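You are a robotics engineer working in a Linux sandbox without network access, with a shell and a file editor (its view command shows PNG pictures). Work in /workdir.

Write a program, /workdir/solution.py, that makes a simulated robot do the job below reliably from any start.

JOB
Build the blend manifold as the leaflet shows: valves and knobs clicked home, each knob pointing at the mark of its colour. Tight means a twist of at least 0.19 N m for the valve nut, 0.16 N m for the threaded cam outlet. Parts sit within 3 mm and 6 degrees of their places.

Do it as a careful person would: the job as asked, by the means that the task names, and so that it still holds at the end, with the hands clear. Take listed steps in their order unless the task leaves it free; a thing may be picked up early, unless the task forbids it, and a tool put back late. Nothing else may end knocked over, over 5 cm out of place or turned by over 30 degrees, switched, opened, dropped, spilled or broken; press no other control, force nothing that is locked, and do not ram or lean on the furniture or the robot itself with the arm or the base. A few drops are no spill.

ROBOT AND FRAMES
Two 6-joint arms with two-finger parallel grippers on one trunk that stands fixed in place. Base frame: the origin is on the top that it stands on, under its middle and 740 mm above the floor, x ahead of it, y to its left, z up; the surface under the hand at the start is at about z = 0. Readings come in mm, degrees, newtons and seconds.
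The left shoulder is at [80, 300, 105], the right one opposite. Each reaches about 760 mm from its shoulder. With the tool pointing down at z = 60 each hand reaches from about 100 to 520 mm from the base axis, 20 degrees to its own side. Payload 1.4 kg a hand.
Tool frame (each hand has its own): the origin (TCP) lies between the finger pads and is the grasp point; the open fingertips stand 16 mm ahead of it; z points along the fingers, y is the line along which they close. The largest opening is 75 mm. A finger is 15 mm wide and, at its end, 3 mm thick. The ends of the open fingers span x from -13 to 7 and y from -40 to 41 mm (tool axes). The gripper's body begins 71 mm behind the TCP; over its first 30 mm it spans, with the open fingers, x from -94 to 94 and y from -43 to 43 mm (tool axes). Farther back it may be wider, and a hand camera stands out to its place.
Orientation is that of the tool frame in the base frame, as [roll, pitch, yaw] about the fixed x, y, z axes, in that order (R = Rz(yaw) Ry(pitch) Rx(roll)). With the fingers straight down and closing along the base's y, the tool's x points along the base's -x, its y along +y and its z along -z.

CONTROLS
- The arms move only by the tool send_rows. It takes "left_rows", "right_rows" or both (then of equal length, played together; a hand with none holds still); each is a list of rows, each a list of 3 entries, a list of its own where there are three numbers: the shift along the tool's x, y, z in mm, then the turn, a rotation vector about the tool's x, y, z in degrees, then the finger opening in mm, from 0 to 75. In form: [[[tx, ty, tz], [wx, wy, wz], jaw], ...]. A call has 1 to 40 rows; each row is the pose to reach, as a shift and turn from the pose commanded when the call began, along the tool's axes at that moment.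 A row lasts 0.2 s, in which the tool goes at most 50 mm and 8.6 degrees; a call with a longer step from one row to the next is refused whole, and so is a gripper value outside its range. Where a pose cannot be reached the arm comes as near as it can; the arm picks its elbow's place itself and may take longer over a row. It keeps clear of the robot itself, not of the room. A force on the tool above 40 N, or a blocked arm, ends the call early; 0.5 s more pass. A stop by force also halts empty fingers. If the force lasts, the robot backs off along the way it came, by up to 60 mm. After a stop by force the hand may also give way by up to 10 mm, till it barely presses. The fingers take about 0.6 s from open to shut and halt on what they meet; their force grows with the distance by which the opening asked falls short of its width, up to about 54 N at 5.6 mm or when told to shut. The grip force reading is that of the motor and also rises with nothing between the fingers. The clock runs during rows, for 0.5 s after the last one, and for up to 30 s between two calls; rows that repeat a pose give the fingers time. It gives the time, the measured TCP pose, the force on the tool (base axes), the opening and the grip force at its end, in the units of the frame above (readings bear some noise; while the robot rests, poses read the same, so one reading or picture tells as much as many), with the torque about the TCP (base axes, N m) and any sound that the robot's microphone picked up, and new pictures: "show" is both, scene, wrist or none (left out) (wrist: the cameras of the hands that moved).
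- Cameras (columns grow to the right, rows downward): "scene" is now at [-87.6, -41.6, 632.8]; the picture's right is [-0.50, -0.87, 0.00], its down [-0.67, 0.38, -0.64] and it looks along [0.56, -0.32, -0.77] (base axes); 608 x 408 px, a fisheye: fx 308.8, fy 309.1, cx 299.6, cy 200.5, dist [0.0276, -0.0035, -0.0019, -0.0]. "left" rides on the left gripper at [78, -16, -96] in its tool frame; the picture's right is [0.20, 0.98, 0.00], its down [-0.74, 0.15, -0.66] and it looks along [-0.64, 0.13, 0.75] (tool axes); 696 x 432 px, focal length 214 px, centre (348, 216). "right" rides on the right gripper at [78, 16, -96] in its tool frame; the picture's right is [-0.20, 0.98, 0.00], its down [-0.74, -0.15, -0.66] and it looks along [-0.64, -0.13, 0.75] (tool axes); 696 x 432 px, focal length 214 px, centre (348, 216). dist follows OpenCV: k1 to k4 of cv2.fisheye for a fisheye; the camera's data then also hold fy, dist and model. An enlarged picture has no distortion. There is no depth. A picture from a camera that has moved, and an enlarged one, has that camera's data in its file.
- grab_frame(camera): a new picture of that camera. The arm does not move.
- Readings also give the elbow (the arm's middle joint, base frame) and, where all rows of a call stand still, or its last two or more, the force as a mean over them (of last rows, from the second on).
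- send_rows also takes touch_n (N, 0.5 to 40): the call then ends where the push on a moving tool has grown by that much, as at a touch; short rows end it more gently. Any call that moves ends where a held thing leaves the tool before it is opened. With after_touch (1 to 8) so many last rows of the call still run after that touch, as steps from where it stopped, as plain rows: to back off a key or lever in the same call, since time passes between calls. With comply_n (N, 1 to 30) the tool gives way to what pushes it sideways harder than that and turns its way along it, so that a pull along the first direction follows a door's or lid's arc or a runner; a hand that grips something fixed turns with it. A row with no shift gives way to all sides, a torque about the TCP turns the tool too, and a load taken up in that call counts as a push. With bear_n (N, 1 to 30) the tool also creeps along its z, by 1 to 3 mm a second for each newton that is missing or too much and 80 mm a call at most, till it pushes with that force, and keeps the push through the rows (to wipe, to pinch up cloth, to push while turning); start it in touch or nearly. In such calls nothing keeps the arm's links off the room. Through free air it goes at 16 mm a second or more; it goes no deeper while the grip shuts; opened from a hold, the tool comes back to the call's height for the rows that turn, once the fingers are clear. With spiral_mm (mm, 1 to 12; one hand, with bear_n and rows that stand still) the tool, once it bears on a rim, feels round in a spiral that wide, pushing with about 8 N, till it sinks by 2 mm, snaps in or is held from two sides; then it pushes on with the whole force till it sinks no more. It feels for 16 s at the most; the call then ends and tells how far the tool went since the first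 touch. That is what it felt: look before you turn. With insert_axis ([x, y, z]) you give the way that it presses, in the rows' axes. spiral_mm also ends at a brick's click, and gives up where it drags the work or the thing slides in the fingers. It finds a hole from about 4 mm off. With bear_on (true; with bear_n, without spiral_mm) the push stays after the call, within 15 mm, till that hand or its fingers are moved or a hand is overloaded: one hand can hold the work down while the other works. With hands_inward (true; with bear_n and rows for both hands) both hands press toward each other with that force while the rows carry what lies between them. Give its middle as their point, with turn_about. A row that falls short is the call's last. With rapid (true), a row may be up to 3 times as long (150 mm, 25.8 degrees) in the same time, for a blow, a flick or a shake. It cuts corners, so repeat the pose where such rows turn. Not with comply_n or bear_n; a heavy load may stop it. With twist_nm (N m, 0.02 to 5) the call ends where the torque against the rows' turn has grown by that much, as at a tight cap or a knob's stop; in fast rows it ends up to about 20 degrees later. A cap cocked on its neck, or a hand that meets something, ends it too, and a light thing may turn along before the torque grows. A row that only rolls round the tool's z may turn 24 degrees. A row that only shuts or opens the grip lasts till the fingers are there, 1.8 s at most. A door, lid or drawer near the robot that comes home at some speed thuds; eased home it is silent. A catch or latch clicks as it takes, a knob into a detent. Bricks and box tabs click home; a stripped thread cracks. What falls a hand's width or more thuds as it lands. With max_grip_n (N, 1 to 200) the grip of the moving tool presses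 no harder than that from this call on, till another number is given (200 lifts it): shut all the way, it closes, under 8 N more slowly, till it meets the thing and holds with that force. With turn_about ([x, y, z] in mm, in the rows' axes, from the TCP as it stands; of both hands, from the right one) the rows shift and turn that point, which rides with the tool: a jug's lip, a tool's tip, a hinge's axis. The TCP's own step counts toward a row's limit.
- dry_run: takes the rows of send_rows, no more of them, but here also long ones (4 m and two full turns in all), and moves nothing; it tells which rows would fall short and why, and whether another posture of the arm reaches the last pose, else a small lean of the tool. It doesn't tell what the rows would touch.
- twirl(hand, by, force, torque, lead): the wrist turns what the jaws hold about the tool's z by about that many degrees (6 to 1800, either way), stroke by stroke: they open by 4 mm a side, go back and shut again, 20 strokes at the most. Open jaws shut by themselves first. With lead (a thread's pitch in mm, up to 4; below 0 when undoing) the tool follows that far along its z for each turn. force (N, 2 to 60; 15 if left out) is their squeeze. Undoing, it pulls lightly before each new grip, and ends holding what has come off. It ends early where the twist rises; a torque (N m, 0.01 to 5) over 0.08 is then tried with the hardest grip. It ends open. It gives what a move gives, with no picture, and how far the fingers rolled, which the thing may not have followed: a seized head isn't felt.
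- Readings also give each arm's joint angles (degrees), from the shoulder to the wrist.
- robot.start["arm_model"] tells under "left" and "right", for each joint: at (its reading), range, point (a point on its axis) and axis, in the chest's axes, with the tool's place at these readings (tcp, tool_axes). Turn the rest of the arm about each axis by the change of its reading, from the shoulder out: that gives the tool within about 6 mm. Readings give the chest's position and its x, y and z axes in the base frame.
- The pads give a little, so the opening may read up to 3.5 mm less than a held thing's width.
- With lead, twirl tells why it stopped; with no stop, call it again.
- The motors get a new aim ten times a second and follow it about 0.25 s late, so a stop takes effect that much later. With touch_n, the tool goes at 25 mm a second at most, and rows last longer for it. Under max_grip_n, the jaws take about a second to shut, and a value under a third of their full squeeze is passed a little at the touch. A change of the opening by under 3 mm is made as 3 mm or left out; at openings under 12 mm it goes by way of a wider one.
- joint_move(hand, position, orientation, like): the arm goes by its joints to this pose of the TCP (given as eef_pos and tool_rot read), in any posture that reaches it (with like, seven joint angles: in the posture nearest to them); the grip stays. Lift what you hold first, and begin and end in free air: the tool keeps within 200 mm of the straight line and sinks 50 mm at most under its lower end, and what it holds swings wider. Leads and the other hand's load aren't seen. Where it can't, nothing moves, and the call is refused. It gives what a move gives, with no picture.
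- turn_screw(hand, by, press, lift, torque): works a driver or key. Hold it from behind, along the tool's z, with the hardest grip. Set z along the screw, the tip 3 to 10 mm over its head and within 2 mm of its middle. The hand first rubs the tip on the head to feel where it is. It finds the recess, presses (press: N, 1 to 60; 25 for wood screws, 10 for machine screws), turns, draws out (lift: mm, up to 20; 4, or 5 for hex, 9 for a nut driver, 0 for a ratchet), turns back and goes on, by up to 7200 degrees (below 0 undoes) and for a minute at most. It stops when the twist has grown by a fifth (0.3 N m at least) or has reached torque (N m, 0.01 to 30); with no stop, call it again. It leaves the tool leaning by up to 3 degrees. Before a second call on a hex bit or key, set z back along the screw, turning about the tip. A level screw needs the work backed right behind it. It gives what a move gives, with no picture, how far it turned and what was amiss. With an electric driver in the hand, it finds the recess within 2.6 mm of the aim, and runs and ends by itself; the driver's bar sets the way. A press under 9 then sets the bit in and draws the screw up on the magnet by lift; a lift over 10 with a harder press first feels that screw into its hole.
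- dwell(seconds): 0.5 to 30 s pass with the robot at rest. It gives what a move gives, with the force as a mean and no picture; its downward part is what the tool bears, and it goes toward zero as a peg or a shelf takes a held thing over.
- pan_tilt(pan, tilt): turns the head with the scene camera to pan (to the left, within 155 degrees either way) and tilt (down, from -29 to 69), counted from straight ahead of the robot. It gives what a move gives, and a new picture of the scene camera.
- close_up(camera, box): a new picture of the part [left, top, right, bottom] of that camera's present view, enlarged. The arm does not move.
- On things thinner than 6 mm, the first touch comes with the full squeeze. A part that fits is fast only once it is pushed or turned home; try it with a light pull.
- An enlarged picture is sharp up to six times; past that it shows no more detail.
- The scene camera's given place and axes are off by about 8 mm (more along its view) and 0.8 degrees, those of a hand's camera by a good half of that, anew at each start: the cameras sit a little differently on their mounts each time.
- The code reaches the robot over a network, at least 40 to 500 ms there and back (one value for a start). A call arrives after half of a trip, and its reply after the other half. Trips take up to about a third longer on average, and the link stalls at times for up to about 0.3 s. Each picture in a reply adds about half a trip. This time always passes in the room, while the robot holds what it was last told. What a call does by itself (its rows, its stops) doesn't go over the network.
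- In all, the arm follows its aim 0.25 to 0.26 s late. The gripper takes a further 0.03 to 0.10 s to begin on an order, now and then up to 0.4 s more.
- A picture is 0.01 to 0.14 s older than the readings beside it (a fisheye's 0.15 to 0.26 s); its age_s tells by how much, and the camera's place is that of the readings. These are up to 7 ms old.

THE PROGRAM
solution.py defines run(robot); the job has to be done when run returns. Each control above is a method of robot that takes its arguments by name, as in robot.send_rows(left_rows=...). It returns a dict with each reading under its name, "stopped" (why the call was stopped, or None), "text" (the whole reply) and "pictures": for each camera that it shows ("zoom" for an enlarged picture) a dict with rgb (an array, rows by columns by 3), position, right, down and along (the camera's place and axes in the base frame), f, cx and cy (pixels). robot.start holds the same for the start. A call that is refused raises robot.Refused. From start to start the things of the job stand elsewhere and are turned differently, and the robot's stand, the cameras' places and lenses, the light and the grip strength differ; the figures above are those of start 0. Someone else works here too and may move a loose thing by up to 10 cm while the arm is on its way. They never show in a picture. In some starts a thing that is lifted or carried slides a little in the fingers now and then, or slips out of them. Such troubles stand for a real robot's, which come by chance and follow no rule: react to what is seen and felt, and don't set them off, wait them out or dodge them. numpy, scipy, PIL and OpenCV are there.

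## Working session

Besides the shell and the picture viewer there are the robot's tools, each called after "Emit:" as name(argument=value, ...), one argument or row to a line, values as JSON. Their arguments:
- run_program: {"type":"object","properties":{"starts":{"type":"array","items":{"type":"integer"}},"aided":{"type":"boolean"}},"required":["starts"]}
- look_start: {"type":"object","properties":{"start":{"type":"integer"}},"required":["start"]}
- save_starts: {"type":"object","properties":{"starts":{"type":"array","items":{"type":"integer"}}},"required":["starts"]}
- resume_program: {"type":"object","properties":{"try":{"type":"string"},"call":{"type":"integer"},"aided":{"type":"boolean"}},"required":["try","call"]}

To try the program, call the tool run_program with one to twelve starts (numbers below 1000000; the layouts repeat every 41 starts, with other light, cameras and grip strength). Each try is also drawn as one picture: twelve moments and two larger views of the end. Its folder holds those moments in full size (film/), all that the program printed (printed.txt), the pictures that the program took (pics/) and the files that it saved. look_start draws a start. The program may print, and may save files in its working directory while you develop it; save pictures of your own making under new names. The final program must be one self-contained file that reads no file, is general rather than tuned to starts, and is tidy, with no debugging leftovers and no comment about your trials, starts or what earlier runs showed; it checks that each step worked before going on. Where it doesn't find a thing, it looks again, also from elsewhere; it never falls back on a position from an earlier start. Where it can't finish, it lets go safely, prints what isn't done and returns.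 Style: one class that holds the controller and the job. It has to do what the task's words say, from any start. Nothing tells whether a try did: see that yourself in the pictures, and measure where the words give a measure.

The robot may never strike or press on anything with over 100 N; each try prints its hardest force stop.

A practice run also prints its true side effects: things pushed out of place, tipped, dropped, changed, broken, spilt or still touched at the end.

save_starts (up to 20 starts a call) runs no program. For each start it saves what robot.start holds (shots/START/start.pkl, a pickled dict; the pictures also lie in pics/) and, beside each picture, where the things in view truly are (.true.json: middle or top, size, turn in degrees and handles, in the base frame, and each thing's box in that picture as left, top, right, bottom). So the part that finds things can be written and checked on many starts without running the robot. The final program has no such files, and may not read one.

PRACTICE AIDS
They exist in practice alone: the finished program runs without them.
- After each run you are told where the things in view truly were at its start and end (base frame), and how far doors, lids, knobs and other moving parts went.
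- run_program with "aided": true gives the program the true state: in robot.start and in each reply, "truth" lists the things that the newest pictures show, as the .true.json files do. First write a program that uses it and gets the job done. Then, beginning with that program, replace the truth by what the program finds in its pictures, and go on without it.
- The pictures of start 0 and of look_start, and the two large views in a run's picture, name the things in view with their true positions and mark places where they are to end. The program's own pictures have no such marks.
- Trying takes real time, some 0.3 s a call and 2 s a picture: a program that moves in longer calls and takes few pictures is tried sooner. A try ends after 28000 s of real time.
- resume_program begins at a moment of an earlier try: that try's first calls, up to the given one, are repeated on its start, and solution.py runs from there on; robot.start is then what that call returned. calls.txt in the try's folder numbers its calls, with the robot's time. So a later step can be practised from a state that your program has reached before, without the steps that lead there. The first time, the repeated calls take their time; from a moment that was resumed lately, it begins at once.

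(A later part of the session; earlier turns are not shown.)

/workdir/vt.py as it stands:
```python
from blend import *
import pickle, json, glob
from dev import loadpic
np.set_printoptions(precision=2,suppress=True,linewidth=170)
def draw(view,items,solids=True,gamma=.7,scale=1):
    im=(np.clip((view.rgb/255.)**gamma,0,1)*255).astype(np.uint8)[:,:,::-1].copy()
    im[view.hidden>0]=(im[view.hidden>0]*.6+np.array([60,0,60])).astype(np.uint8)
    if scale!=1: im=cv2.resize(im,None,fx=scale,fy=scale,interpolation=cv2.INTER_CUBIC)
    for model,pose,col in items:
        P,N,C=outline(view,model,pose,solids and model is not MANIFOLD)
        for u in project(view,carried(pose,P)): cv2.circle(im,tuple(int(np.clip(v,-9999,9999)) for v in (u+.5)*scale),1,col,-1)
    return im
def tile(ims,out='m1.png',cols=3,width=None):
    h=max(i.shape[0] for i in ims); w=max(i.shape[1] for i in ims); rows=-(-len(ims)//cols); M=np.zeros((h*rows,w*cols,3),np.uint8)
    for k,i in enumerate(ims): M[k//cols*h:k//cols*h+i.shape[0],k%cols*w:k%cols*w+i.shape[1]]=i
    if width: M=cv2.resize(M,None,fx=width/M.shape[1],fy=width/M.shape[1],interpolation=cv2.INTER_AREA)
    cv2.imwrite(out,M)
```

```bash
cd /workdir && cat p2.py p3.py
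```

```text
# ---------------------------------------------------------------- pictures

def log_colours(rgb):
    """Brightness, warmth and greenness of each pixel, on a log scale."""
    red, green, blue = cv2.split(np.log(rgb + 4))
    return np.dstack([(red + green + blue) / 3, red - blue, green - (red + blue) / 2])


def wood_colour(rgb):
    """The table's colour in a picture; all other colours are judged against it."""
    pixels = log_colours(cv2.blur(rgb.astype(np.float32), (3, 3)))[::3, ::3].reshape(-1, 3)
    light, warm, green = pixels.T
    pixels = pixels[(warm > 0.28) & (warm < 0.9) & (green > 0) & (green < 0.16) & (light > 3.8)]
    if len(pixels) < 800:
        return None
    return np.median(pixels[pixels[:, 1] > np.percentile(pixels[:, 1], 85) - 0.12], 0)


def above(value, level, width):
    return np.clip(0.5 + (value - level) / width, 0, 1)


def colour_maps(rgb, wood):
    """How much each pixel looks like each material, from 0 to 1."""
    light, warm, green = cv2.split(log_colours(rgb) - wood.astype(np.float32))
    is_wood = ((abs(warm) < 0.1) & (abs(green) < 0.06)).astype(np.float32)
    height, width = light.shape
    total, weight = (cv2.resize(cv2.GaussianBlur(cv2.resize(m, (width // 8, height // 8), interpolation=cv2.INTER_AREA),
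                                                 (0, 0), 6), (width, height)) for m in (light * is_wood, is_wood))
    light = light - total / (weight + 0.08)
    lit = above(light, -1.5, 0.4)
    plain = above(-abs(green + 0.04), -0.14, 0.1)
    black = above(-light - 1.5 * warm, 0.85, 0.4) * above(-light, 0.2, 0.2)
    return {
        "wood": above(-abs(warm), -0.17, 0.12) * plain * above(light, -0.9, 0.3),
        "white": above(-abs(warm + 0.36), -0.17, 0.12) * plain * above(light - 1.5 * np.maximum(-0.4 - warm, 0), -0.15, 0.3),
        "black": np.maximum(black * above(warm, -0.5, 0.12) * plain, above(-light, 1.15, 0.3)),
        "hole": above(-light, 1.0, 0.8),
        "grey": above(-warm, 0.3, 0.4) * above(light, -0.95, 0.4) * above(-light, -0.15, 0.4) * above(warm, -0.9, 0.2),
        "brass": above(warm + 2 * green, 0.35, 0.4) * above(warm, 0.1, 0.2) * lit,
        "blue": above(-warm, 0.9, 0.4) * above(-green, -0.15, 0.1) * lit,
        "yellow": above(warm + 2 * green, 0.9, 0.8) * above(green, 0.12, 0.1) * lit,
        "green": above(green, 0.17, 0.25) * above(-warm, 0.1, 0.2) * lit,
    }


def make_view(picture, camera, wood):
    """A picture with its camera's pose and its colour maps."""
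    rgb = cv2.GaussianBlur(picture["rgb"].astype(np.float32), (0, 0), 0.8)
    return Record(rgb=rgb, maps=colour_maps(rgb, wood), camera=camera, f=picture["f"],
                  middle=np.array([picture["cx"], picture["cy"]]) - 0.5)


def seen_from(view, pose):
    """The same view with all places counted in the frame of this pose."""
    return Record(**{**vars(view), "camera": inverse(pose) @ view.camera})


def given_camera(picture):
    pose = frame(picture["position"])
    pose[:3, :3] = Rotation.from_matrix(np.c_[picture["right"], picture["down"], picture["along"]]).as_matrix()
    return pose


def pixels_of(view, points):
    """Where points given in the camera's frame show in the picture."""
    return view.middle + view.f * points[..., :2] / np.maximum(points[..., 2:], 4)


def project(view, points):
    return pixels_of(view, carried(inverse(view.camera), points))


def on_plane(view, pixels, height):
    """The points at this height that show at these pixels."""
    flat = (np.asarray(pixels, float) - view.middle) / view.f
    rays = np.concatenate([flat, np.ones(flat.shape[:-1] + (1,))], -1) @ view.camera[:3, :3].T
    eye = view.camera[:3, 3]
    return eye + rays * ((height - eye[2]) / np.minimum(rays[..., 2:], -1e-3))


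def visible(pixels, hidden):
    height, width = hidden.shape
    inside = (pixels > 2).all(-1) & (pixels < (width - 3, height - 3)).all(-1)
    index = np.clip(pixels, 0, (width - 1, height - 1)).astype(int)
    return inside & ~hidden[index[..., 1], index[..., 0]]


def fill_hull(image, pixels, value):
    corners = cv2.convexHull((np.clip(pixels, -2e4, 2e4) * 16).astype(np.int32))
    cv2.fillConvexPoly(image, corners, value, cv2.LINE_8, 4)


def silhouette(view, solids, pose, margin):
    """The pixels of these solids, grown by a margin in mm."""
    mask, into_camera = np.zeros(view.rgb.shape[:2], np.uint8), inverse(view.camera) @ pose
    for solid in solids:
        points = carried(into_camera, solid.points)
        if points[:, 2].min() < 5:
            ahead, behind = points[points[:, 2] >= 5], points[points[:, 2] < 5]
            share = (ahead[:, None, 2:] - 5) / (ahead[:, None, 2:] - behind[None, :, 2:])
            points = np.vstack([ahead, (ahead[:, None] + share * (behind[None] - ahead[:, None])).reshape(-1, 3)])
        if len(points):
            fill_hull(mask, pixels_of(view, (points[:, None] + circle(margin, 0, count=6)).reshape(-1, 3)), 1)
    return mask > 0


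def facing_prints(view, model, pose):
    """The prints that the camera sees; a hole only counts where it is seen from well above."""
    eye, prints = carried(inverse(pose), view.camera[:3, 3]), []
    for patch in model.prints:
        middle = patch.points.mean(0)
        steepness = (eye - middle)[2] / distance(eye, middle) * (-1 if middle[2] < 0 else 1)
        if steepness > (0.7 if patch.colour == "hole" else 0.2):
            prints.append(patch)
    return prints


def outline(view, model, pose, with_solids=True):
    """Points on the model's visible edges: place, outward direction in the picture, and colour."""
    into_camera = inverse(view.camera) @ pose
    solids, prints = model.solids if with_solids else [], facing_prints(view, model, pose)
    found, hulls = [], []
    for item in solids + prints:
        pixels = pixels_of(view, carried(into_camera, item.points))
        order = cv2.convexHull(pixels.astype(np.float32), returnPoints=False)[:, 0]
        order = np.r_[order, order[0]]
        steps = np.diff(pixels[order], axis=0)
        normals = np.c_[steps[:, 1], -steps[:, 0]] / (np.linalg.norm(steps, axis=1, keepdims=True) + 1e-9)
        run = np.r_[0, np.cumsum(np.linalg.norm(np.diff(item.points[order], axis=0), axis=1))]
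        stations = (np.arange(count := int(np.clip(run[-1] / 1.5, 30, 120))) + 0.5) * run[-1] / count
        points = np.stack([np.interp(stations, run, item.points[order, axis]) for axis in range(3)], 1)
        found.append((points, normals[np.searchsorted(run, stations) - 1], item.colour))
        hulls.append((normals, (normals * pixels[order[:-1]]).sum(1)))
    edges = []
    for number, (points, normals, colour) in enumerate(found):
        keep = np.ones(len(points), bool)
        if number < len(solids):
            beyond = pixels_of(view, carried(into_camera, points)) + 1.5 * normals
            for other, (sides, levels) in enumerate(hulls[:len(solids)]):
                if other != number:
                    keep &= (beyond @ sides.T - levels).max(1) > 0
        edges.append((points[keep], normals[keep], np.full(keep.sum(), colour, "U8")))
    if not edges:
        return np.zeros((0, 3)), np.zeros((0, 2)), np.zeros(0, "U8")
    return tuple(np.concatenate(column) for column in zip(*edges))


def find_edges(view, hidden, pixels, normals, colours, reach, sharp):
    """How far along each normal the picture's edge lies, and whether there is one."""
    steps = np.arange(-reach - 2, reach + 2.01, 0.5)
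    grid = (pixels[:, None] + steps[:, None] * normals[:, None]).astype(np.float32)
    match = np.zeros(grid.shape[:2], np.float32)
    for colour in set(colours) - {"any"}:
        rows = colours == colour
        match[rows] = cv2.remap(view.maps[colour], grid[rows], None, cv2.INTER_LINEAR)
    strength = match[:, :-6] - match[:, 6:]
    if sharp:
        rgb = cv2.remap(view.rgb, grid, None, cv2.INTER_CUBIC)
        contrast = np.linalg.norm(rgb[:, :-6] - rgb[:, 6:], axis=2) / (0.45 * np.linalg.norm(rgb, axis=2).mean(1, keepdims=True) + 10)
        plausible = (colours == "any") | (match[:, :len(steps) // 2].max(1) > 0.35)
        strength = contrast * plausible[:, None]
    steps = steps[3:-3]
    best = np.clip(np.argmax(strength * np.exp(-0.4 * (steps / reach) ** 2), 1), 1, len(steps) - 2)
    before, peak, after = (strength[np.arange(len(best)), best + k] for k in (-1, 0, 1))
    shift = steps[best] + 0.25 * np.clip((before - after) / np.minimum(before - 2 * peak + after, -1e-6), -2, 2)
    return shift, (peak > 0.22) & visible(pixels + shift[:, None] * normals, hidden)


def fit_edges(view, hidden, model, pose, spread, reach=3, with_solids=True, pivot=None):
    """Fits a model's pose to the edges that lie within reach of its outline.

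    The spread is the doubt about the first pose, as shifts and turns about the pivot along the base axes.
    The result's support is the share of the visible outline that lies on edges.
    """
    pivot = pose[:3, 3] if pivot is None else pivot
    prior, total = np.diag(1 / np.array(spread, float) ** 2), np.zeros(6)
    for width in [w for w in (8, 6, 4, 3, 1.5, 0.8, 0.5, 0.5) if w <= reach]:
        points, normals, colours = outline(view, model, pose, with_solids)
        world = carried(pose, points)
        local = carried(inverse(view.camera), world)
        shown = (local[:, 2] > 15) & visible(pixels_of(view, local), hidden)
        if shown.sum() < 12:
            return Record(pose=pose, support=0.0, hits=0, information=np.zeros((6, 6)))
        world, local, normals, colours = world[shown], local[shown], normals[shown], colours[shown]
        scale = view.f / local[:, 2]
        window = max(2.0, round(width * np.median(scale)))
        shifts, good = find_edges(view, hidden, pixels_of(view, local), normals, colours, window, width < 1)
        across = np.c_[normals, -(normals * local[:, :2]).sum(1) / local[:, 2]] @ view.camera[:3, :3].T
        rows = np.c_[across, np.radians(np.cross(world - pivot - total[:3], across))][good]
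        gaps, widths = (shifts / scale)[good], np.maximum(width / 3, 0.45 / scale)[good]
        step = np.zeros(6)
        for _ in range(5):
            weights = 0.25 / widths ** 2 / (1 + ((gaps - rows @ step) / widths) ** 2) ** 1.5
            information = rows.T @ (rows * weights[:, None])
            step = np.linalg.solve(information + prior, rows.T @ (gaps * weights) - prior @ total)
        about = frame(pivot + total[:3])
        pose = nudged(about, step) @ inverse(about) @ pose
        total += step
    hits = int((abs(gaps - rows @ step) < np.maximum(2 * widths, 0.55)).sum())
    return Record(pose=pose, support=hits / shown.sum(), hits=hits, information=information)


def slide_match(view, hidden, model, poses, grain, reach):
    """Slides the model, in each of these poses, over the picture and gives the best place.

    All poses share one place; grain is the step and reach the range, in mm. The gain is the area that
    looks as it should, less the area that does not.
    """
    place = poses[0][:3, 3]
    sight = carried(inverse(view.camera), place)
    axis = np.cross(UP, sight) + 1e-9
    turn = frame(turn=axis / np.linalg.norm(axis) * np.degrees(np.arctan2(np.linalg.norm(axis), sight[2])))
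    local = Record(camera=view.camera @ turn, f=np.linalg.norm(sight) / grain, middle=np.zeros(2))
    half = int(min(abs(project(local, carried(np.array(poses), model.points))).max() + 3, 150))
    slack = int(reach / grain)
    local.middle += half
    columns, rows = np.meshgrid(*[np.arange(-half - slack, half + slack + 1)] * 2)
    grid = pixels_of(view, carried(turn, np.dstack([columns, rows, np.full(rows.shape, local.f)]))).astype(np.float32)
    shown = cv2.remap((~hidden).astype(np.float32), grid, None, cv2.INTER_NEAREST)
    colours = sorted({item.colour for item in model.solids + model.prints} - {"any"})
    gains = [(cv2.remap(view.maps[colour], grid, None, cv2.INTER_LINEAR) - 0.45) * shown for colour in colours]
    best = Record(gain=-np.inf)
    for pose in poses:
        labels = np.zeros((2 * half + 1,) * 2, np.uint8)
        solids = sorted(model.solids, key=lambda solid: -distance(carried(pose, solid.points.mean(0)), view.camera[:3, 3]))
        for item in solids + facing_prints(view, model, pose):
            label = colours.index(item.colour) + 1 if item.colour in colours else 0
            fill_hull(labels, project(local, carried(pose, item.points)), label)
        scores = sum(cv2.matchTemplate(gain, (labels == number + 1).astype(np.float32), cv2.TM_CCORR)
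                     for number, gain in enumerate(gains))
        row, column = np.unravel_index(np.argmax(scores), scores.shape)
        if scores[row, column] * grain ** 2 > best.gain:
            moved = on_plane(local, local.middle + (column - slack, row - slack), place[2])
            seen = shown[row:row + len(labels), column:column + len(labels)][labels > 0].sum()
            best = Record(gain=scores[row, column] * grain ** 2, pose=shifted(pose, moved - place),
                          likeness=0.45 + scores[row, column] / (seen + 1), seen=seen / (labels > 0).sum())
    return best


def largest_blob(view, mask, height):
    """The largest patch of a mask: its pixels, where it lies at this height, and its area in square mm."""
    mask = cv2.morphologyEx(np.uint8(mask), cv2.MORPH_OPEN, np.ones((3, 3)))
    count, labels, stats, centres = cv2.connectedComponentsWithStats(mask)
    if count < 2:
        return None, None, 0
    places = on_plane(view, centres[1:], height)
    local = carried(inverse(view.camera), places)
    areas = stats[1:, 4] * (local[:, 2] / view.f) ** 2 * local[:, 2] / np.linalg.norm(local, axis=1)
    largest = np.argmax(areas)
    return labels == largest + 1, places[largest], areas[largest]


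def find_grey(view, hidden, model, height):
    """Pose of the manifold or the board: the best match around the large grey patches."""
    grey = (view.maps["grey"] > 0.6) & (view.maps["white"] < 0.5) & ~hidden
    best = Record(gain=0, pose=None)
    for _ in range(3):
        blob, place, area = largest_blob(view, grey, height)
        if area < 2500:
            break
        grey &= ~blob
        match = slide_match(view, hidden, model, posed((*place[:2], 0), np.arange(0, 360, 5)), 3, 75)
        if match.likeness > 0.65 and match.gain > best.gain:
            best = match
    return best.pose


def resting_poses(kind, place, tilt):
    return posed(place, np.arange(0, 360, 15) if tilt % 180 or kind in COLOURS else [0], tilt)


def at_rest(kind, pose):
    """The same pose without a round part's spin, and exactly level if it stands on an end."""
    tilt = 0 if kind == "ball" else tilt_of(pose)
    if 20 < tilt < 160:
        return pose if kind in COLOURS else posed(pose[:3, 3], heading_of(pose[:3, 2]), tilt)
    tilt = 0 if tilt < 90 else 180
    return posed(pose[:3, 3], heading_of(pose[:3, 0]) + tilt if kind in COLOURS else 0, tilt)


def match_part(view, hidden, kinds, pixel, level, closely):
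    """The part, of one of these kinds, that best explains the picture near a pixel; None if none does.

    The level is the height of what it rests on. A close look also tries poses that only a fall leads to.
    """
    matches = []
    for kind in kinds:
        for rest in RESTS[kind] + (TUMBLED.get(kind, ()) if closely else ()):
            poses = resting_poses(kind, on_plane(view, pixel, level + rest[1]), rest[0])
            matches.append(slide_match(view, hidden, PARTS[kind], poses, 1.25, 24))
            matches[-1].kind, matches[-1].is_usual = kind, rest in RESTS[kind]
    most, parts = max(match.gain for match in matches), []
    for match in matches:
        if match.gain >= max(0.75 * most, 25) and match.likeness > 0.62 and match.seen > 0.4:
            model, free = PARTS[match.kind], level > 0 or 20 < tilt_of(match.pose) < 160
            spread = (4, 4, 5 if level > 0 else 1.2, *(2 * [8 if free else 0.5]), 12)
            fit = fit_edges(view, hidden, model, match.pose, spread)
            halo = silhouette(view, model.solids, fit.pose, 7) & ~silhouette(view, model.solids, fit.pose, 2) & ~hidden
            if fit.support > 0.45 and view.maps[model.solids[0].colour][halo].sum() <= 0.35 * halo.sum():
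                parts.append(Record(kind=match.kind, pose=at_rest(match.kind, fit.pose), seen=match.seen,
                                    merit=fit.support + 0.5 * match.gain / most + 0.12 * match.is_usual))
    return max(parts, key=lambda part: part.merit, default=None)


def find_parts(view, hidden, level_at):
    """The loose parts in a picture; level_at gives the height of the top that shows at a pixel."""
    parts = []
    for colour, kinds in KINDS_OF_COLOUR.items():
        mask = view.maps[colour] > 0.55
        for _ in range(14):
            blob, place, area = largest_blob(view, mask & ~hidden, 12)
            if area < (70 if colour == "white" else 200):
                break
            pixel = project(view, place)
            part = match_part(view, hidden, kinds, pixel, level_at(view, pixel), False) if area < 5000 else None
            if part is None:
                mask = mask & ~blob
            else:
                parts.append(part)
                hidden = hidden | silhouette(view, PARTS[part.kind].solids, part.pose, 1.5)
    return parts
```

```bash
cd /workdir && cat p4.py p5.py
```

```text
# ---------------------------------------------------------------- room to move

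CELL, CORNER, GRID = 2.0, np.array([-400.0, -1150.0]), (800, 1050)


def cells_of(points):
    """Row and column of the plan of the table under each point."""
    return np.clip((points[..., :2] - CORNER) / CELL + 0.5, 0, np.array(GRID) - 1).astype(int)


def plan_points():
    rows, columns = np.indices(GRID, np.float32)
    return np.dstack([rows * CELL + CORNER[0], columns * CELL + CORNER[1], np.zeros(GRID)]).astype(np.float32)


def table_outline(views):
    """The table's top as a flat piece: the hull of the largest stretch of wood in these views."""
    points, wood = plan_points(), np.zeros(GRID, np.uint8)
    for view in views:
        wood |= cv2.remap(view.maps["wood"], project(view, points).astype(np.float32), None, cv2.INTER_LINEAR) > 0.7
    _, labels, stats, _ = cv2.connectedComponentsWithStats(cv2.erode(wood, np.ones((5, 5))))
    corners = cv2.convexHull(points[labels == np.argmax(stats[1:, 4]) + 1, :2].copy())[:, 0]
    return prism("wood", cv2.approxPolyDP(corners, 3, True)[:, 0], (0,))


def obstacle_map(things):
    """For each of some heights, how far every cell lies from the things that reach that high."""
    heights = np.zeros(GRID, np.float32)
    for top, points in sorted(((float(points[:, 2].max()), points) for points in things), key=lambda entry: entry[0]):
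        fill_hull(heights, (points[:, 1::-1] - CORNER[::-1]) / CELL, top)
    levels = np.array([9.5, 14.5, 20, 29, 38, 47, 62, 70, 85, 101, 160, 215, 270, 500, 900])
    tops = [heights[(heights > low) & (heights <= high)].max(initial=0) for low, high in zip(np.r_[0, levels], levels)]
    return [(top, CELL * (cv2.distanceTransform(np.uint8(heights <= low), cv2.DIST_L2, 5) - 1).clip(0))
            for low, top in zip(np.r_[0, levels], tops) if top > 0]


def room_at(obstacles, points):
    """Distance of each point from the table and the obstacles; below zero inside them."""
    cells = cells_of(points)
    index, room = cells[..., 0] * GRID[1] + cells[..., 1], points[..., 2].astype(np.float32)
    for top, distances in obstacles:
        aside, over = distances.take(index), points[..., 2].astype(np.float32) - top
        room = np.minimum(room, np.where(aside > 0, np.hypot(aside, over.clip(0)), over))
    return room


def room_for(obstacles, hand, joints, jaw, load=None):
    """How much room the hand, its load and the forearm have to spare at each set of joint angles."""
    frames, (points, margins) = link_frames(hand, joints), hand_points(hand, round(jaw))
    room = (room_at(obstacles, carried(frames[-1], points)) - margins).min(-1)
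    for link, points in FOREARM_POINTS.items():
        room = np.minimum(room, room_at(obstacles, carried(frames[link], points)).min(-1) - 12)
    if load is not None:
        room = np.minimum(room, room_at(obstacles, carried(frames[-1] @ load.hold, PART_POINTS[load.kind])).min(-1))
    return room


# ---------------------------------------------------------------- ways to hold a part

WIDTHS = {"ball": 16, "valve": 17.4, "nut": 41.4, "outlet": 23.6, **{colour: 31 for colour in COLOURS}}
# The point of a part's axis that the fingers pinch: when they point along it, and how much higher when they lean.
PINCHES = {"ball": (0, 0), "valve": (1.5, 4.8), "nut": (0, 2), "outlet": (8, 4), **{c: (0, 2) for c in COLOURS}}
LIFT = 35


def hold_of(kind, lean, depth=11, pointer=0):
    """Pose of a part in the tool frame, its axis leaning by so much from the fingers' direction."""
    base, rise = PINCHES[kind]
    pinch = base + rise * abs(np.sin(np.radians(lean))) * (1 if abs(lean) < 100 else -1)
    return frame((0, 0, depth)) @ turned("y", lean) @ turned("x", 180) @ frame((0, 0, -pinch), (0, 0, pointer))


@lru_cache(maxsize=None)
def holds_of(kind, is_tumbled):
    """All holds worth trying, and what speaks against each."""
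    leans = [0] if kind == "ball" else range(-180, 180, 15) if is_tumbled else range(-70, 71, 10)
    pointers = (-30, -15, 0, 15, 30, 150, 180, 210) if kind in COLOURS else (0,)
    choices = [(lean, depth, pointer) for lean in leans for depth in (11, 13) for pointer in pointers]
    costs = [0.3 * (depth - 11) + abs(np.sin(np.radians(pointer))) + (abs(pointer) > 90) for _, depth, pointer in choices]
    return np.array([hold_of(kind, *choice) for choice in choices]), np.array(costs)


def spins_of(kind):
    """The turns that leave a part looking the same."""
    spins = turned("z", [0] if kind in COLOURS else np.arange(0, 360, 15))
    if kind == "ball":
        spins = (spins[:, None] @ turned("y", np.arange(-48, 49, 12))).reshape(-1, 4, 4)
    return spins


def backed_off(tools, length):
    """The tool raised as steeply as it can be without a finger passing through what lies between the two."""
    closing = tools[..., :3, 1]
    way = UP - closing * closing[..., 2:]
    return shifted(tools, length * way / (np.linalg.norm(way, axis=-1, keepdims=True) + 1e-9))


def lined_up(kind, pose, goal):
    """The pose at the goal that a part in this pose reaches with the least turn."""
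    if kind in COLOURS:
        return goal
    axis = np.zeros(3) if kind == "ball" else np.cross(pose[:3, 2], goal[:3, 2])
    sine = np.linalg.norm(axis)
    turn = axis / (sine + 1e-12) * np.degrees(np.arctan2(sine, pose[:3, 2] @ goal[:3, 2]))
    return nudged(pose, np.r_[goal[:3, 3] - pose[:3, 3], turn])


# ---------------------------------------------------------------- the controller and the job

CAMERAS = (*HANDS, "scene")
# Doubt about each camera's errors: its mount (shift, turn), then its arm's joint offsets and sag.
ERROR_SPREAD = np.array([[4] * 3 + [0.5] * 3 + [2] * 6 + [0.15] * 6] * 2 + [[8] * 3 + [0.7] * 3 + [1] * 12])
SURVEY = ((190, 170), (470, 130), (190, -200), (470, -230), (150, -570), (450, -560), (700, -350))


class Setback(Exception):
    """A step went wrong in a way that a fresh look and another try may mend."""


class ManifoldBuilder:
    def __init__(self, robot):
        self.robot = robot
        self.reading = dict(robot.start)
        pictures = robot.start["pictures"]
        self.aim = {hand: tool_pose(hand, self.read_joints(hand)) for hand in HANDS}
        self.jaw = {hand: 75.0 for hand in HANDS}
        self.mount = {hand: inverse(self.aim[hand]) @ given_camera(pictures[hand]) for hand in HANDS}
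        self.lens = {hand: pictures[hand] for hand in HANDS}
        self.wood = {camera: wood_colour(pictures[camera]["rgb"]) for camera in CAMERAS}
        self.errors = dict(zip(CAMERAS, np.zeros(ERROR_SPREAD.shape)))
        self.sightings = []
        self.manifold = self.board = self.leaflet = self.table = None
        self.loose, self.seated = [], []
        self.held = None
        self.clicked = False
        self.setbacks = 0
        self.random = np.random.default_rng(0)

    # ------------------------------------------------------------ readings

    def call(self, control, **arguments):
        try:
            reply = getattr(self.robot, control)(**arguments)
        except self.robot.Refused as refusal:
            raise Setback(f"{control} was refused: {refusal}") from refusal
        self.reading.update(reply)
        self.clicked |= any(line.startswith("heard") and ("snap" in line or "click" in line)
                            for line in reply["text"].splitlines())
        return reply

    def read_joints(self, hand):
        return np.delete(self.reading[hand + "_joint angles"], 2)

    def true_joints(self, hand, joints):
        errors = self.errors[hand]
        return joints + errors[6:12] + (SAG + errors[12:]) * weight_torque(hand, joints)

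    def joints_to_ask(self, hand, joints):
        return 2 * joints - self.true_joints(hand, joints)

    def joints(self, hand):
        return self.true_joints(hand, self.read_joints(hand))

    def tool(self, hand):
        return tool_pose(hand, self.joints(hand))

    def push(self, hand):
        """How hard the tool presses down."""
        return self.reading[hand + "_contact_force"][2]

    def is_holding(self, hand, kind):
        return -4.5 < self.reading[hand + "_width"] - WIDTHS[kind] < 2.5

    # ------------------------------------------------------------ motion

    def send(self, hand, poses, **options):
        """Runs the tool through poses as the motors count them; tells why it stopped early, if it did."""
        while len(poses):
            rows = offset(inverse(self.aim[hand]) @ np.array(poses[:40]))
            rows = rows[:np.argmax(np.r_[np.linalg.norm(rows[:, 3:], axis=1) > 165, True])]
            arguments = {hand + "_rows": [[row[:3].tolist(), row[3:].tolist(), float(self.jaw[hand])] for row in rows]}
            stopped = self.call("send_rows", **arguments, **options)["stopped"]
            self.aim[hand], poses = poses[len(rows) - 1], poses[len(rows):]
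            reached = tool_pose(hand, self.read_joints(hand))
            if stopped or "bear_n" in options:
                self.aim[hand] = reached
            elif not len(poses) and abs(self.push(hand)) < 4:
                lag = offset(inverse(self.aim[hand]) @ reached).reshape(2, 3)
                excess = np.clip(1 - np.array([1.2, 0.6]) / (np.linalg.norm(lag, axis=1) + 1e-9), 0, 1)
                self.aim[hand] = self.aim[hand] @ frame(*(lag * excess[:, None]))
            if self.held and self.held.hand == hand and not self.is_holding(hand, self.held.kind):
                raise Setback(f"the {self.held.kind} slipped in the fingers")
            if stopped:
                return stopped
        return None

    def run_joints(self, hand, stations):
        path = joint_path(hand, [joints_for(hand, self.aim[hand]), *self.joints_to_ask(hand, np.array(stations))])
        stopped = self.send(hand, tool_pose(hand, np.vstack([path, path[-1]])))
        if stopped:
            raise Setback("a move was stopped: " + stopped)

    def run_line(self, hand, end, pace, **options):
        """Goes straight to a pose as the motors count it, by pace mm a row."""
        step = offset(inverse(self.aim[hand]) @ end)
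        count = int(max(np.linalg.norm(step[:3]) / pace, np.linalg.norm(step[3:]) / 4)) + 1
        shares = np.r_[np.arange(1, count + 1) / count, 1]
        return self.send(hand, [self.aim[hand] @ frame(*(share * step).reshape(2, 3)) for share in shares], **options)

    def asked(self, hand, tools):
        """The poses to ask for so that the tool truly gets to these."""
        joints = joints_for(hand, tools)
        if np.isnan(joints).any():
            raise Setback("a pose is out of reach")
        return tool_pose(hand, self.joints_to_ask(hand, joints))

    def glide(self, hand, tool, pace=12, **options):
        return self.run_line(hand, self.asked(hand, tool), pace, **options)

    def shift(self, hand, way, pace=12, **options):
        return self.run_line(hand, shifted(self.aim[hand], way), pace, **options)

    def settle(self, hand, tool):
        """Goes to a pose in free air and takes out what friction leaves over."""
        self.glide(hand, tool)
        for _ in range(3):
            gap = tool[:3, 3] - self.tool(hand)[:3, 3]
            if np.linalg.norm(gap) < 0.8:
                break
            self.shift(hand, 0.8 * gap)
        if distance(tool[:3, 3], self.tool(hand)[:3, 3]) > 4:
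            raise Setback("the hand does not get to its place")

    def ease(self, hand):
        """Rises till the tool hardly presses."""
        for _ in range(3):
            if self.push(hand) < 4:
                break
            self.shift(hand, UP * (self.push(hand) - 2) / 3)

    def set_jaw(self, hand, jaw, **options):
        self.jaw[hand] = min(jaw, 75)
        self.send(hand, [self.aim[hand]] * 3, **options)

    def obstacles(self, without=None):
        things = [solid.points for solid in STAND] + [circle(55, 370, SHOULDER[hand]) for hand in HANDS]
        things.append(carried(self.manifold, block("wall", (400, 700), (-1500, 1500), (800,)).points))
        things += [carried(self.leaflet, block("step", (front - 12, 205), (-222, 222), (top,)).points)
                   for front, top in ((0, 46), (22, 100), (48, 155), (76, 210), (104, 268))]
        placed = [(MANIFOLD, self.manifold)] + [(PARTS[part.kind], part.pose) for part in self.loose + self.seated
                                                if part is not without]
        if self.board is not None:
            placed.append((BOARD, self.board))
        return obstacle_map(things + [carried(pose, solid.points) for model, pose in placed for solid in model.solids])

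    def travel(self, hand, goal, margin=14):
        """Goes to these joint angles by the shortest of some ways that keeps clear of everything."""
        def detours(joints):
            tucked = np.r_[joints[0], TUCKED[1:5], joints[5]]
            raised = joints_for(hand, shifted(tool_pose(hand, joints), 55 * UP))
            return [[], [joints + 0.35 * (tucked - joints)], [tucked]] + (
                [[raised], [raised, tucked]] if joint_room(raised) > 3 else [])

        obstacles, start, best = self.obstacles(), self.joints(hand), (np.inf, None)
        for leaving in detours(start):
            for arriving in detours(goal):
                stations = [start, *leaving, *arriving[::-1], goal]
                path = np.vstack([start, joint_path(hand, stations, (9, 4))])
                room = room_for(obstacles, hand, path, self.jaw[hand], self.held)
                if room.min() > min(room[0], room[-1], 3) - 1.5 and len(path) + (margin - room).clip(0).sum() < best[0]:
                    best = (len(path) + (margin - room).clip(0).sum(), stations[1:])
        if best[1] is None:
            raise Setback("there is no clear way")
        self.run_joints(hand, best[1])

    def tuck(self, hand):
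        """Draws the hand up and in, and swings the arm out of the scene camera's way."""
        swing = self.joints(hand)[0]
        if abs(swing - PARKED[0]) > 10:
            self.run_joints(hand, [np.r_[swing, TUCKED[1:]], np.r_[PARKED[0], TUCKED[1:]], PARKED])

    def park(self, hand):
        if abs(self.joints(hand)[0] - PARKED[0]) > 10:
            self.travel(hand, np.r_[self.joints(hand)[0], TUCKED[1:]])
            self.tuck(hand)

    def take_turn(self, hand):
        """Leaves the table to this hand."""
        self.park(HANDS[hand == "left"])
        if abs(self.joints(hand)[0] - PARKED[0]) <= 10:
            self.run_joints(hand, [np.r_[PARKED[0], TUCKED[1:]], np.r_[-50, TUCKED[1:]]])

    # ------------------------------------------------------------ looking

    def camera_pose(self, camera, source):
        """True pose of a camera; the source is its arm's joint readings, or the scene camera's given pose."""
        if camera != "scene":
            source = tool_pose(camera, self.true_joints(camera, source)) @ self.mount[camera]
        return source @ frame(*self.errors[camera][:6].reshape(2, 3))

    def look(self, camera, box=None):
        """A new view, with the mask of the pixels that the robot hides."""
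        if box is None:
            picture = self.call("grab_frame", camera=camera)["pictures"][camera]
        else:
            picture = self.call("close_up", camera=camera, box=[int(side) for side in box])["pictures"]["zoom"]
        source = given_camera(picture) if camera == "scene" else self.read_joints(camera)
        view = make_view(picture, self.camera_pose(camera, source), self.wood[camera])
        view.name, view.source, view.arms = camera, source, silhouette(view, STAND, np.eye(4), 14)
        view.fingers = np.zeros_like(view.arms)
        for hand in HANDS:
            frames, gripper = link_frames(hand, self.joints(hand)), fingers(self.reading[hand + "_width"]) + PALM
            if hand == camera:
                view.fingers = silhouette(view, gripper, frames[-1], 1.2)
                bodies = zip(LINK_SOLIDS[:2], frames)
            else:
                bodies = [*zip(LINK_SOLIDS, frames), (gripper + camera_solids(hand), frames[-1])]
            for solids, pose in bodies:
                view.arms |= silhouette(view, solids, pose, 14)
        view.hidden = view.arms | view.fingers
        return view

    def zoom(self, hand, points, margin):
        """An enlarged view of these points and a margin in mm round them."""
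        lens, size = self.lens[hand], np.array(self.lens[hand]["rgb"].shape[1::-1])
        local = carried(inverse(self.camera_pose(hand, self.read_joints(hand))), points)
        pixels = pixels_of(Record(f=lens["f"], middle=np.array([lens["cx"], lens["cy"]])), local).clip(0, size)
        span = np.ptp(pixels, axis=0) + 2 * margin * lens["f"] / max(local[:, 2].mean(), 50)
        half = size * np.clip((span / size).max(), 1 / 6, 1) / 2
        middle = np.clip((pixels.min(0) + pixels.max(0)) / 2, half, size - half)
        return self.look(hand, np.r_[middle - half, middle + half])

    def look_from_head(self, place, span=200):
        sight = np.r_[place[:2], 0] - self.robot.start["pictures"]["scene"]["position"]
        tilt = np.degrees(np.arctan2(-sight[2], np.linalg.norm(sight[:2])))
        picture = self.call("pan_tilt", pan=float(heading_of(sight)), tilt=float(min(tilt, 68)))["pictures"]["scene"]
        middle = np.array(picture["rgb"].shape[1::-1]) / 2
        return self.look("scene", np.r_[middle - span / 2, middle + span / 2])

    def covered(self, view, parts, margin=2):
        """The pixels that the robot, what it holds, or these parts hide."""
        hidden = view.hidden
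        if self.held:
            parts = [*parts, Record(kind=self.held.kind, pose=self.tool(self.held.hand) @ self.held.hold)]
        for part in parts:
            hidden = hidden | silhouette(view, PARTS[part.kind].solids, part.pose, margin)
        return hidden

    def clutter(self, view):
        """The pixels where no loose part is to be sought."""
        top = silhouette(view, MANIFOLD.prints[:1], self.manifold, 0)
        sides = silhouette(view, MANIFOLD.solids, self.manifold, 2.5) & ~top
        table = silhouette(view, [self.table], np.eye(4), 0) | top
        return self.covered(view, self.seated, 4) | sides | ~table | silhouette(view, LEAFLET.solids, self.leaflet, 10)

    def level_at(self, view, pixel):
        """Height of the top on which a part rests that shows at this pixel."""
        for pose, model, top in ((self.manifold, MANIFOLD.prints[0], BLOCK_TOP), (self.board, BOARD.solids[0], BOARD_TOP)):
            if pose is not None:
                place = carried(inverse(pose), on_plane(view, pixel, top + 10))[:2]
                if (place > model.points.min(0)[:2] - 6).all() and (place < model.points.max(0)[:2] + 6).all():
                    return top
        return 0

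    def observe(self, view):
        """Brings the list of loose parts up to date with a view."""
        def is_plain(part):
            sight = view.camera[:3, 3] - part.pose[:3, 3]
            return np.linalg.norm(sight) < 2 * view.f and sight[2] > 0.4 * np.linalg.norm(sight)

        hidden = self.clutter(view)
        found = [part for part in find_parts(view, hidden, self.level_at) if is_plain(part)
                 and min(distance(part.pose[:3, 3], SHOULDER[hand]) for hand in HANDS) < 760]
        for part in list(self.loose):
            twins = [new for new in found if distance(new.pose[:3, 3], part.pose[:3, 3]) < 20]
            shown = visible(project(view, carried(part.pose, PART_POINTS[part.kind])), hidden).mean()
            if is_plain(part) and shown > 0.9 or any(new.seen >= min(part.seen, 0.9) for new in twins):
                self.loose = [other for other in self.loose if other is not part]
            else:
                found = [new for new in found if all(new is not twin for twin in twins)]
        self.loose += found

    def viewpoints(self, hand, target, near, far, margin):
        """Joint angles from which the hand's camera sees a point past its fingers, and its lines of sight."""
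        count, uniform = 5000, self.random.uniform
        tools = turned("z", uniform(0, 360, count)) @ DOWNWARD @ turned("y", uniform(-55, 30, count))
        tools = tools @ turned("x", uniform(-30, 30, count))
        rays = np.c_[uniform(-0.6, 0.6, count), uniform(0.12, 0.6, count), np.ones(count)]
        rays *= (uniform(near, far, count) / np.linalg.norm(rays, axis=1))[:, None]
        tools = shifted(tools, target - np.einsum("nij,nj->ni", tools[:, :3, :3], carried(self.mount[hand], rays)))
        joints, eyes = joints_for(hand, tools), carried(tools, self.mount[hand][:3, 3])
        keep = np.flatnonzero((joint_room(joints) > 8) & (eyes[:, 2] - target[2] > 0.4 * np.linalg.norm(rays, axis=1)))
        obstacles = self.obstacles()
        keep = keep[room_for(obstacles, hand, joints[keep], 75) > margin]
        if not len(keep):
            raise Setback("the hand finds no place to look from")
        sights = eyes[keep] - target
        beam = target + sights[:, None] * np.linspace(0.2, 0.7, 12)[:, None]
        return joints[keep], sights, room_at(obstacles, beam).min(1)

    def go_and_look(self, hand, target, slant=20, length=170, near=None):
        """Brings the hand's camera to where it sees a point from about this slant and distance."""
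        self.take_turn(hand)
        joints, sights, beam_room = self.viewpoints(hand, target, 0.85 * length, 2 * length, 18)
        lengths = np.linalg.norm(sights, axis=1)
        slants = np.degrees(np.arccos(sights[:, 2] / lengths))
        way = abs(joints - (self.joints(hand) if near is None else near)).sum(1)
        costs = (slants - slant).clip(0) / 6 + abs(lengths - length) / 35 + (20 - beam_room).clip(0) / 3 + way / 70
        self.travel(hand, joints[np.argmin(costs + self.doubt(costs.shape))])

    def doubt(self, size):
        """Chance added to costs, so that a step that has failed is tried in another way."""
        return self.random.uniform(0, 0.8 * min(self.setbacks, 5), size)

    # ------------------------------------------------------------ calibration

    def sight(self, view, fit, anchor):
        """Keeps what a fit of the "manifold" or the "fingers" says about the camera's pose."""
        noise = [0.5] * 3 + [0.12] * 3 if anchor == "manifold" else [0.3] * 3 + [0.2] * 3
        covariance = inverse(fit.information + 1e-4 * np.eye(6)) + np.diag(noise) ** 2
        self.sightings.append(Record(camera=view.name, source=view.source, anchor=anchor,
                                     pose=inverse(fit.pose) @ view.camera, weight=inverse(np.linalg.cholesky(covariance))))

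    def calibrate(self):
        """Finds the errors of arms and cameras, and the manifold's place, that best explain all sightings."""
        groups = [[entry for entry in self.sightings if (entry.camera, entry.anchor) == key]
                  for key in sorted({(entry.camera, entry.anchor) for entry in self.sightings})]

        def misfit(values):
            self.manifold = posed((*values[:2], 0), values[2])
            self.errors = dict(zip(CAMERAS, values[3:].reshape(ERROR_SPREAD.shape) * ERROR_SPREAD))
            terms = [values[3:]]
            for group in groups:
                camera, sources = group[0].camera, np.array([entry.source for entry in group])
                anchors = self.manifold if group[0].anchor == "manifold" else tool_pose(
                    camera, self.true_joints(camera, sources))
                seen, reckoned = anchors @ np.array([entry.pose for entry in group]), self.camera_pose(camera, sources)
                gaps = np.c_[(seen - reckoned)[:, :3, 3], offset(seen @ inverse(reckoned))[:, 3:]]
                terms.append(np.einsum("nij,nj->ni", [entry.weight for entry in group], gaps).ravel())
            return np.concatenate(terms)

        errors = np.array([self.errors[camera] for camera in CAMERAS]) / ERROR_SPREAD
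        first = np.r_[self.manifold[:2, 3], heading_of(self.manifold[:3, 0]), errors.ravel()]
        misfit(least_squares(misfit, first, loss="soft_l1", f_scale=2.5, max_nfev=5).x)

    def sight_manifold(self, view):
        """Finds the manifold near its known place in a view, and calibrates with it."""
        match = slide_match(view, view.hidden, MANIFOLD, self.manifold @ turned("z", (-5, 0, 5)), 3, 45)
        fit = fit_edges(view, view.hidden, MANIFOLD, match.pose, (12, 12, 12, 2.5, 2.5, 2.5), 8, False, view.camera[:3, 3])
        if fit.support > 0.55 and fit.hits > 120:
            self.sight(view, fit, "manifold")
            self.calibrate()
            return True
        return False

    def sight_fingers(self, hand, jaw):
        self.set_jaw(hand, jaw)
        tips, tool = shape(fingers(self.reading[hand + "_width"])[:4]), self.tool(hand)
        view = self.zoom(hand, carried(tool, tips.points), 12)
        hidden = view.arms | silhouette(view, fingers(self.reading[hand + "_width"])[4:], tool, 8)
        fit = fit_edges(view, hidden, tips, tool, (5, 5, 5, 0.5, 0.5, 0.5), 8, pivot=view.camera[:3, 3])
        if fit.support > 0.5:
            self.sight(view, fit, "fingers")
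            self.calibrate()

    def calibrate_arm(self, hand):
        """Shows the fingers to the hand's camera, then the manifold from postures that differ widely."""
        self.take_turn(hand)
        for jaw in (40, 75):
            self.sight_fingers(hand, jaw)
        joints, sights, _ = self.viewpoints(hand, carried(self.manifold, (0, 20, BLOCK_TOP)), 200, 450, 60)
        steep = np.argsort(-sights[:, 2] / np.linalg.norm(sights, axis=1))[:max(len(joints) * 2 // 3, 12)]
        joints, chosen = joints[steep], [0]
        scaled = joints / (20, 20, 25, 25, 25, 60)
        while len(chosen) < 9:
            chosen.append(np.argmax(np.linalg.norm(scaled[:, None] - scaled[chosen], axis=2).min(1)))
        tour, seen = list(joints[chosen]), 0
        while tour:
            self.travel(hand, tour.pop(np.argmin([abs(stop - self.joints(hand)).max() for stop in tour])), 55)
            seen += self.sight_manifold(self.zoom(hand, carried(self.manifold, MANIFOLD.points), 25))
        if seen < 5:
            raise Setback(f"the {hand} camera does not make out the manifold")

    def find_furniture(self, overview, table):
        """Finds the leaflet and the parts board, once the manifold's place is known."""
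        overview.camera = self.camera_pose("scene", overview.source)
        hidden = overview.hidden | silhouette(overview, MANIFOLD.solids, self.manifold, 5)
        hidden |= ~silhouette(overview, [table], np.eye(4), 0)
        self.leaflet = self.manifold @ frame((195, 0, 0))
        for reach, turns in ((150, np.arange(-24, 25, 4)), (30, np.arange(-4, 5))):
            self.leaflet = slide_match(overview, hidden, LEAFLET, self.leaflet @ turned("z", turns), 5, reach).pose
        board = find_grey(overview, hidden, BOARD, BOARD_TOP)
        if board is not None:
            view = self.look_from_head(board[:3, 3], 100)
            fits = [fit_edges(view, view.hidden, BOARD, pose, (5, 5, 0.3, 0.1, 0.1, 4), 6)
                    for pose in board @ turned("z", (0, 180))]
            self.board = max(fits, key=lambda fit: fit.hits).pose

    def find_manifold(self):
        """Looks for the manifold from the head, in several directions if need be; gives the view that shows it."""
        for place in ((400, -170), (400, 100), (300, -450), (650, -170)):
            overview = self.look_from_head(place, 380)
            off_table = ~silhouette(overview, [table_outline([overview])], np.eye(4), 0)
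            self.manifold = find_grey(overview, overview.hidden | off_table, MANIFOLD, BLOCK_TOP)
            if self.manifold is not None and self.sight_manifold(self.look_from_head(self.manifold[:3, 3], 170)):
                return overview
        raise Setback("the manifold is not to be seen")

    def prepare(self):
        for hand in HANDS:
            self.tuck(hand)
        overview = self.find_manifold()
        self.find_furniture(overview, table_outline([overview]))
        for hand in HANDS[::-1]:
            self.calibrate_arm(hand)
        self.park("left")
        views = [self.look_from_head(place) for place in SURVEY]
        self.table = table_outline(views)
        self.find_furniture(overview, self.table)
        for view in views:
            self.observe(view)
```

```bash
cd /workdir && cat devrun.py show.py solution.py build.sh
```

```text
"""dev-only tracing wrapper round blend.py"""
import blend, numpy as np, cv2, time, pickle, traceback, os, functools
from blend import *
np.set_printoptions(precision=1,suppress=True,linewidth=200)
class G: f=None; b=None; n=0; calls=0; depth=0; truth={}; t0=time.time(); fits=[]
def log(*a): print(f'{G.calls:4d}','  '*G.depth,*a,file=G.f,flush=True)
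def P(T): return f'{T[:3,3].round(1)} t{tilt_of(T):.0f} h{heading_of(T[:3,2]) if 8<tilt_of(T)<172 else heading_of(T[:3,0]):.0f}'
def brief(x):
    if isinstance(x,np.ndarray): return P(x) if x.shape==(4,4) else str(x.round(1)) if x.size<8 else f'<{x.shape}>'
    if isinstance(x,Record): return '{'+' '.join(f'{k}={brief(v)}' for k,v in vars(x).items() if k in('kind','pose','hand','y','jaw','is_final','cost','tool','goal','name','hold'))+'}'
    if isinstance(x,float): return f'{x:.2f}'
    if isinstance(x,(list,tuple)): return '['+' '.join(map(brief,x[:4]))+']'
    return str(x)[:160]
def overlay(view,hidden,model,poses,solids,name):
    im=(np.clip((view.rgb/255.)**.7,0,1)*255).astype(np.uint8)[:,:,::-1].copy(); im[hidden]=(im[hidden]*.7+np.array([50,0,50])).astype(np.uint8)
    for pose,col in zip(poses,((255,200,0),(0,0,255))):
        for u in project(view,carried(pose,outline(view,model,pose,solids)[0])): cv2.circle(im,tuple(int(np.clip(v+.5,-9999,9999)) for v in u),1,col,-1)
    cv2.putText(im,name,(4,16),0,.55,(0,255,255),1); cv2.imwrite(f'fits/{name.split()[0]}.jpg',im)
QUIET={'call','read_joints','true_joints','joints_to_ask','joints','tool','push','is_holding','send','run_joints','run_line','asked','obstacles','camera_pose','look','zoom','look_from_head','covered','clutter','level_at','viewpoints','doubt','sight','calibrate','take_turn','tool_costs','grip_costs','seat_pose','glide','shift','stages','__init__','held_pose','travel','ease','park','tuck','set_jaw'}
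def trace(name,fn):
    @functools.wraps(fn)
    def w(s,*a,**k):
        log(name,*map(brief,a)); G.depth+=1
        try: r=fn(s,*a,**k)
        except Setback as e:
            if not getattr(e,'told',0): log('SETBACK',e); e.told=1
            raise
        finally: G.depth-=1
        if r is not None: log(' ->',brief(r))
        if name in('observe',): log('   loose',' '.join(f'{p.kind}{p.pose[:3,3].round().astype(int)}' for p in s.loose).replace('  ',' '))
        if name in('calibrate_arm',): log('   man',P(s.manifold),*[f'\n        {c} {np.array2string(s.errors[c],precision=2)}' for c in CAMERAS])
        return r
    return w
def install():
    if getattr(blend,'_traced',0): return
    blend._traced=1; B=ManifoldBuilder
    for n,fn in list(vars(B).items()):
        if callable(fn) and n not in QUIET: setattr(B,n,trace(n,fn))
    call=B.call
    def c(s,control,**k):
        G.calls+=1; r=call(s,control,**k)
        for t in r.get('truth') or []: G.truth[t['name'],tuple(t['centre'])]=t
        if control=='send_rows':
            h='left' if 'left_rows' in k else 'right'; T=s.tool(h); known=('time_s','left_','right_','chest','head pan','left joints','right joints','truth','stopped')
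            ex=[l[:90] for l in r['text'].split('\n') if l and not l.startswith(known)]
            log('.',h[0],len(k[h+'_rows']),{a:b for a,b in k.items() if 'rows' not in a} or '',T[:3,3].round(1),f't{180-tilt_of(T):.0f} r{s.read_joints(h)[5]:.0f}','F',r[h+'_contact_force'],'Tz',r[h+'_torque'][2],'w',r[h+'_width'],(r['stopped'] or '')[:70],ex or '')
        if G.save and control=='send_rows': pickle.dump({k:v for k,v in vars(s).items() if k not in('robot','lens','reading')},open(f'state/{G.calls}.pkl','wb')) if G.save(s) else None
        return r
    B.call=c
    fe=blend.fit_edges
    def f(view,hidden,model,pose,spread,reach=3,with_solids=True,pivot=None):
        r=fe(view,hidden,model,pose,spread,reach,with_solids,pivot)
        import sys; who=sys._getframe(1); fr=who.f_code.co_name
        if fr=='match_part' and not who.f_locals['closely']: return r
        G.n+=1; kind=[k for k,m in PARTS.items() if m is model] or ['man' if model is MANIFOLD else 'other']
        name=f'{G.calls:04d}_{G.n}_{kind[0]} {fr} s{r.support:.2f}'; overlay(view,hidden,model,(pose,r.pose),with_solids,name)
        log('fit',name,'n',r.hits,P(r.pose),'d',(r.pose[:3,3]-pose[:3,3]).round(1),offset(inverse(pose)@r.pose)[3:].round(1)); return r
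    blend.fit_edges=f
def start(robot):
    G.f=open('log.txt','w'); G.calls=G.n=G.depth=0; G.truth={}; G.save=None; G.t0=time.time(); os.makedirs('fits',exist_ok=True); install()
    G.b=ManifoldBuilder(robot); return G.b
def save(b,name): pickle.dump({k:v for k,v in vars(b).items() if k not in('robot','reading')},open(name,'wb'))
def load(b,name): vars(b).update(pickle.load(open(name,'rb')))
import sys,glob,cv2
from vt import tile
d=glob.glob(f'runs/{sys.argv[1]}*')[0]; cols=int(sys.argv[2]); F=[]
for p in sys.argv[3:]: F+=sorted(glob.glob(f'{d}/fits/{p}*'),key=lambda f:[int(x) for x in f.split('/')[-1].split('_')[:2]]) or sorted(glob.glob(f'{d}/pics/{p}*.png'))
print([f.split('/')[-1] for f in F])
tile([(lambda i:cv2.resize(i,(int(i.shape[1]*432/i.shape[0]),432)))(cv2.imread(f)) for f in F],cols=cols,width=min(2000,cols*600))
import sys; sys.path.insert(0,'/workdir')
from devrun import *
def run(robot):
    b=start(robot)
    try: b.prepare(); save(b,'prepared.pkl'); log('real',time.time()-G.t0,'board',P(b.board),'leaflet',P(b.leaflet@frame((96,0,0))))
    except Exception: log(traceback.format_exc())
cd /workdir; cat p[0-9].py > blend.py
```

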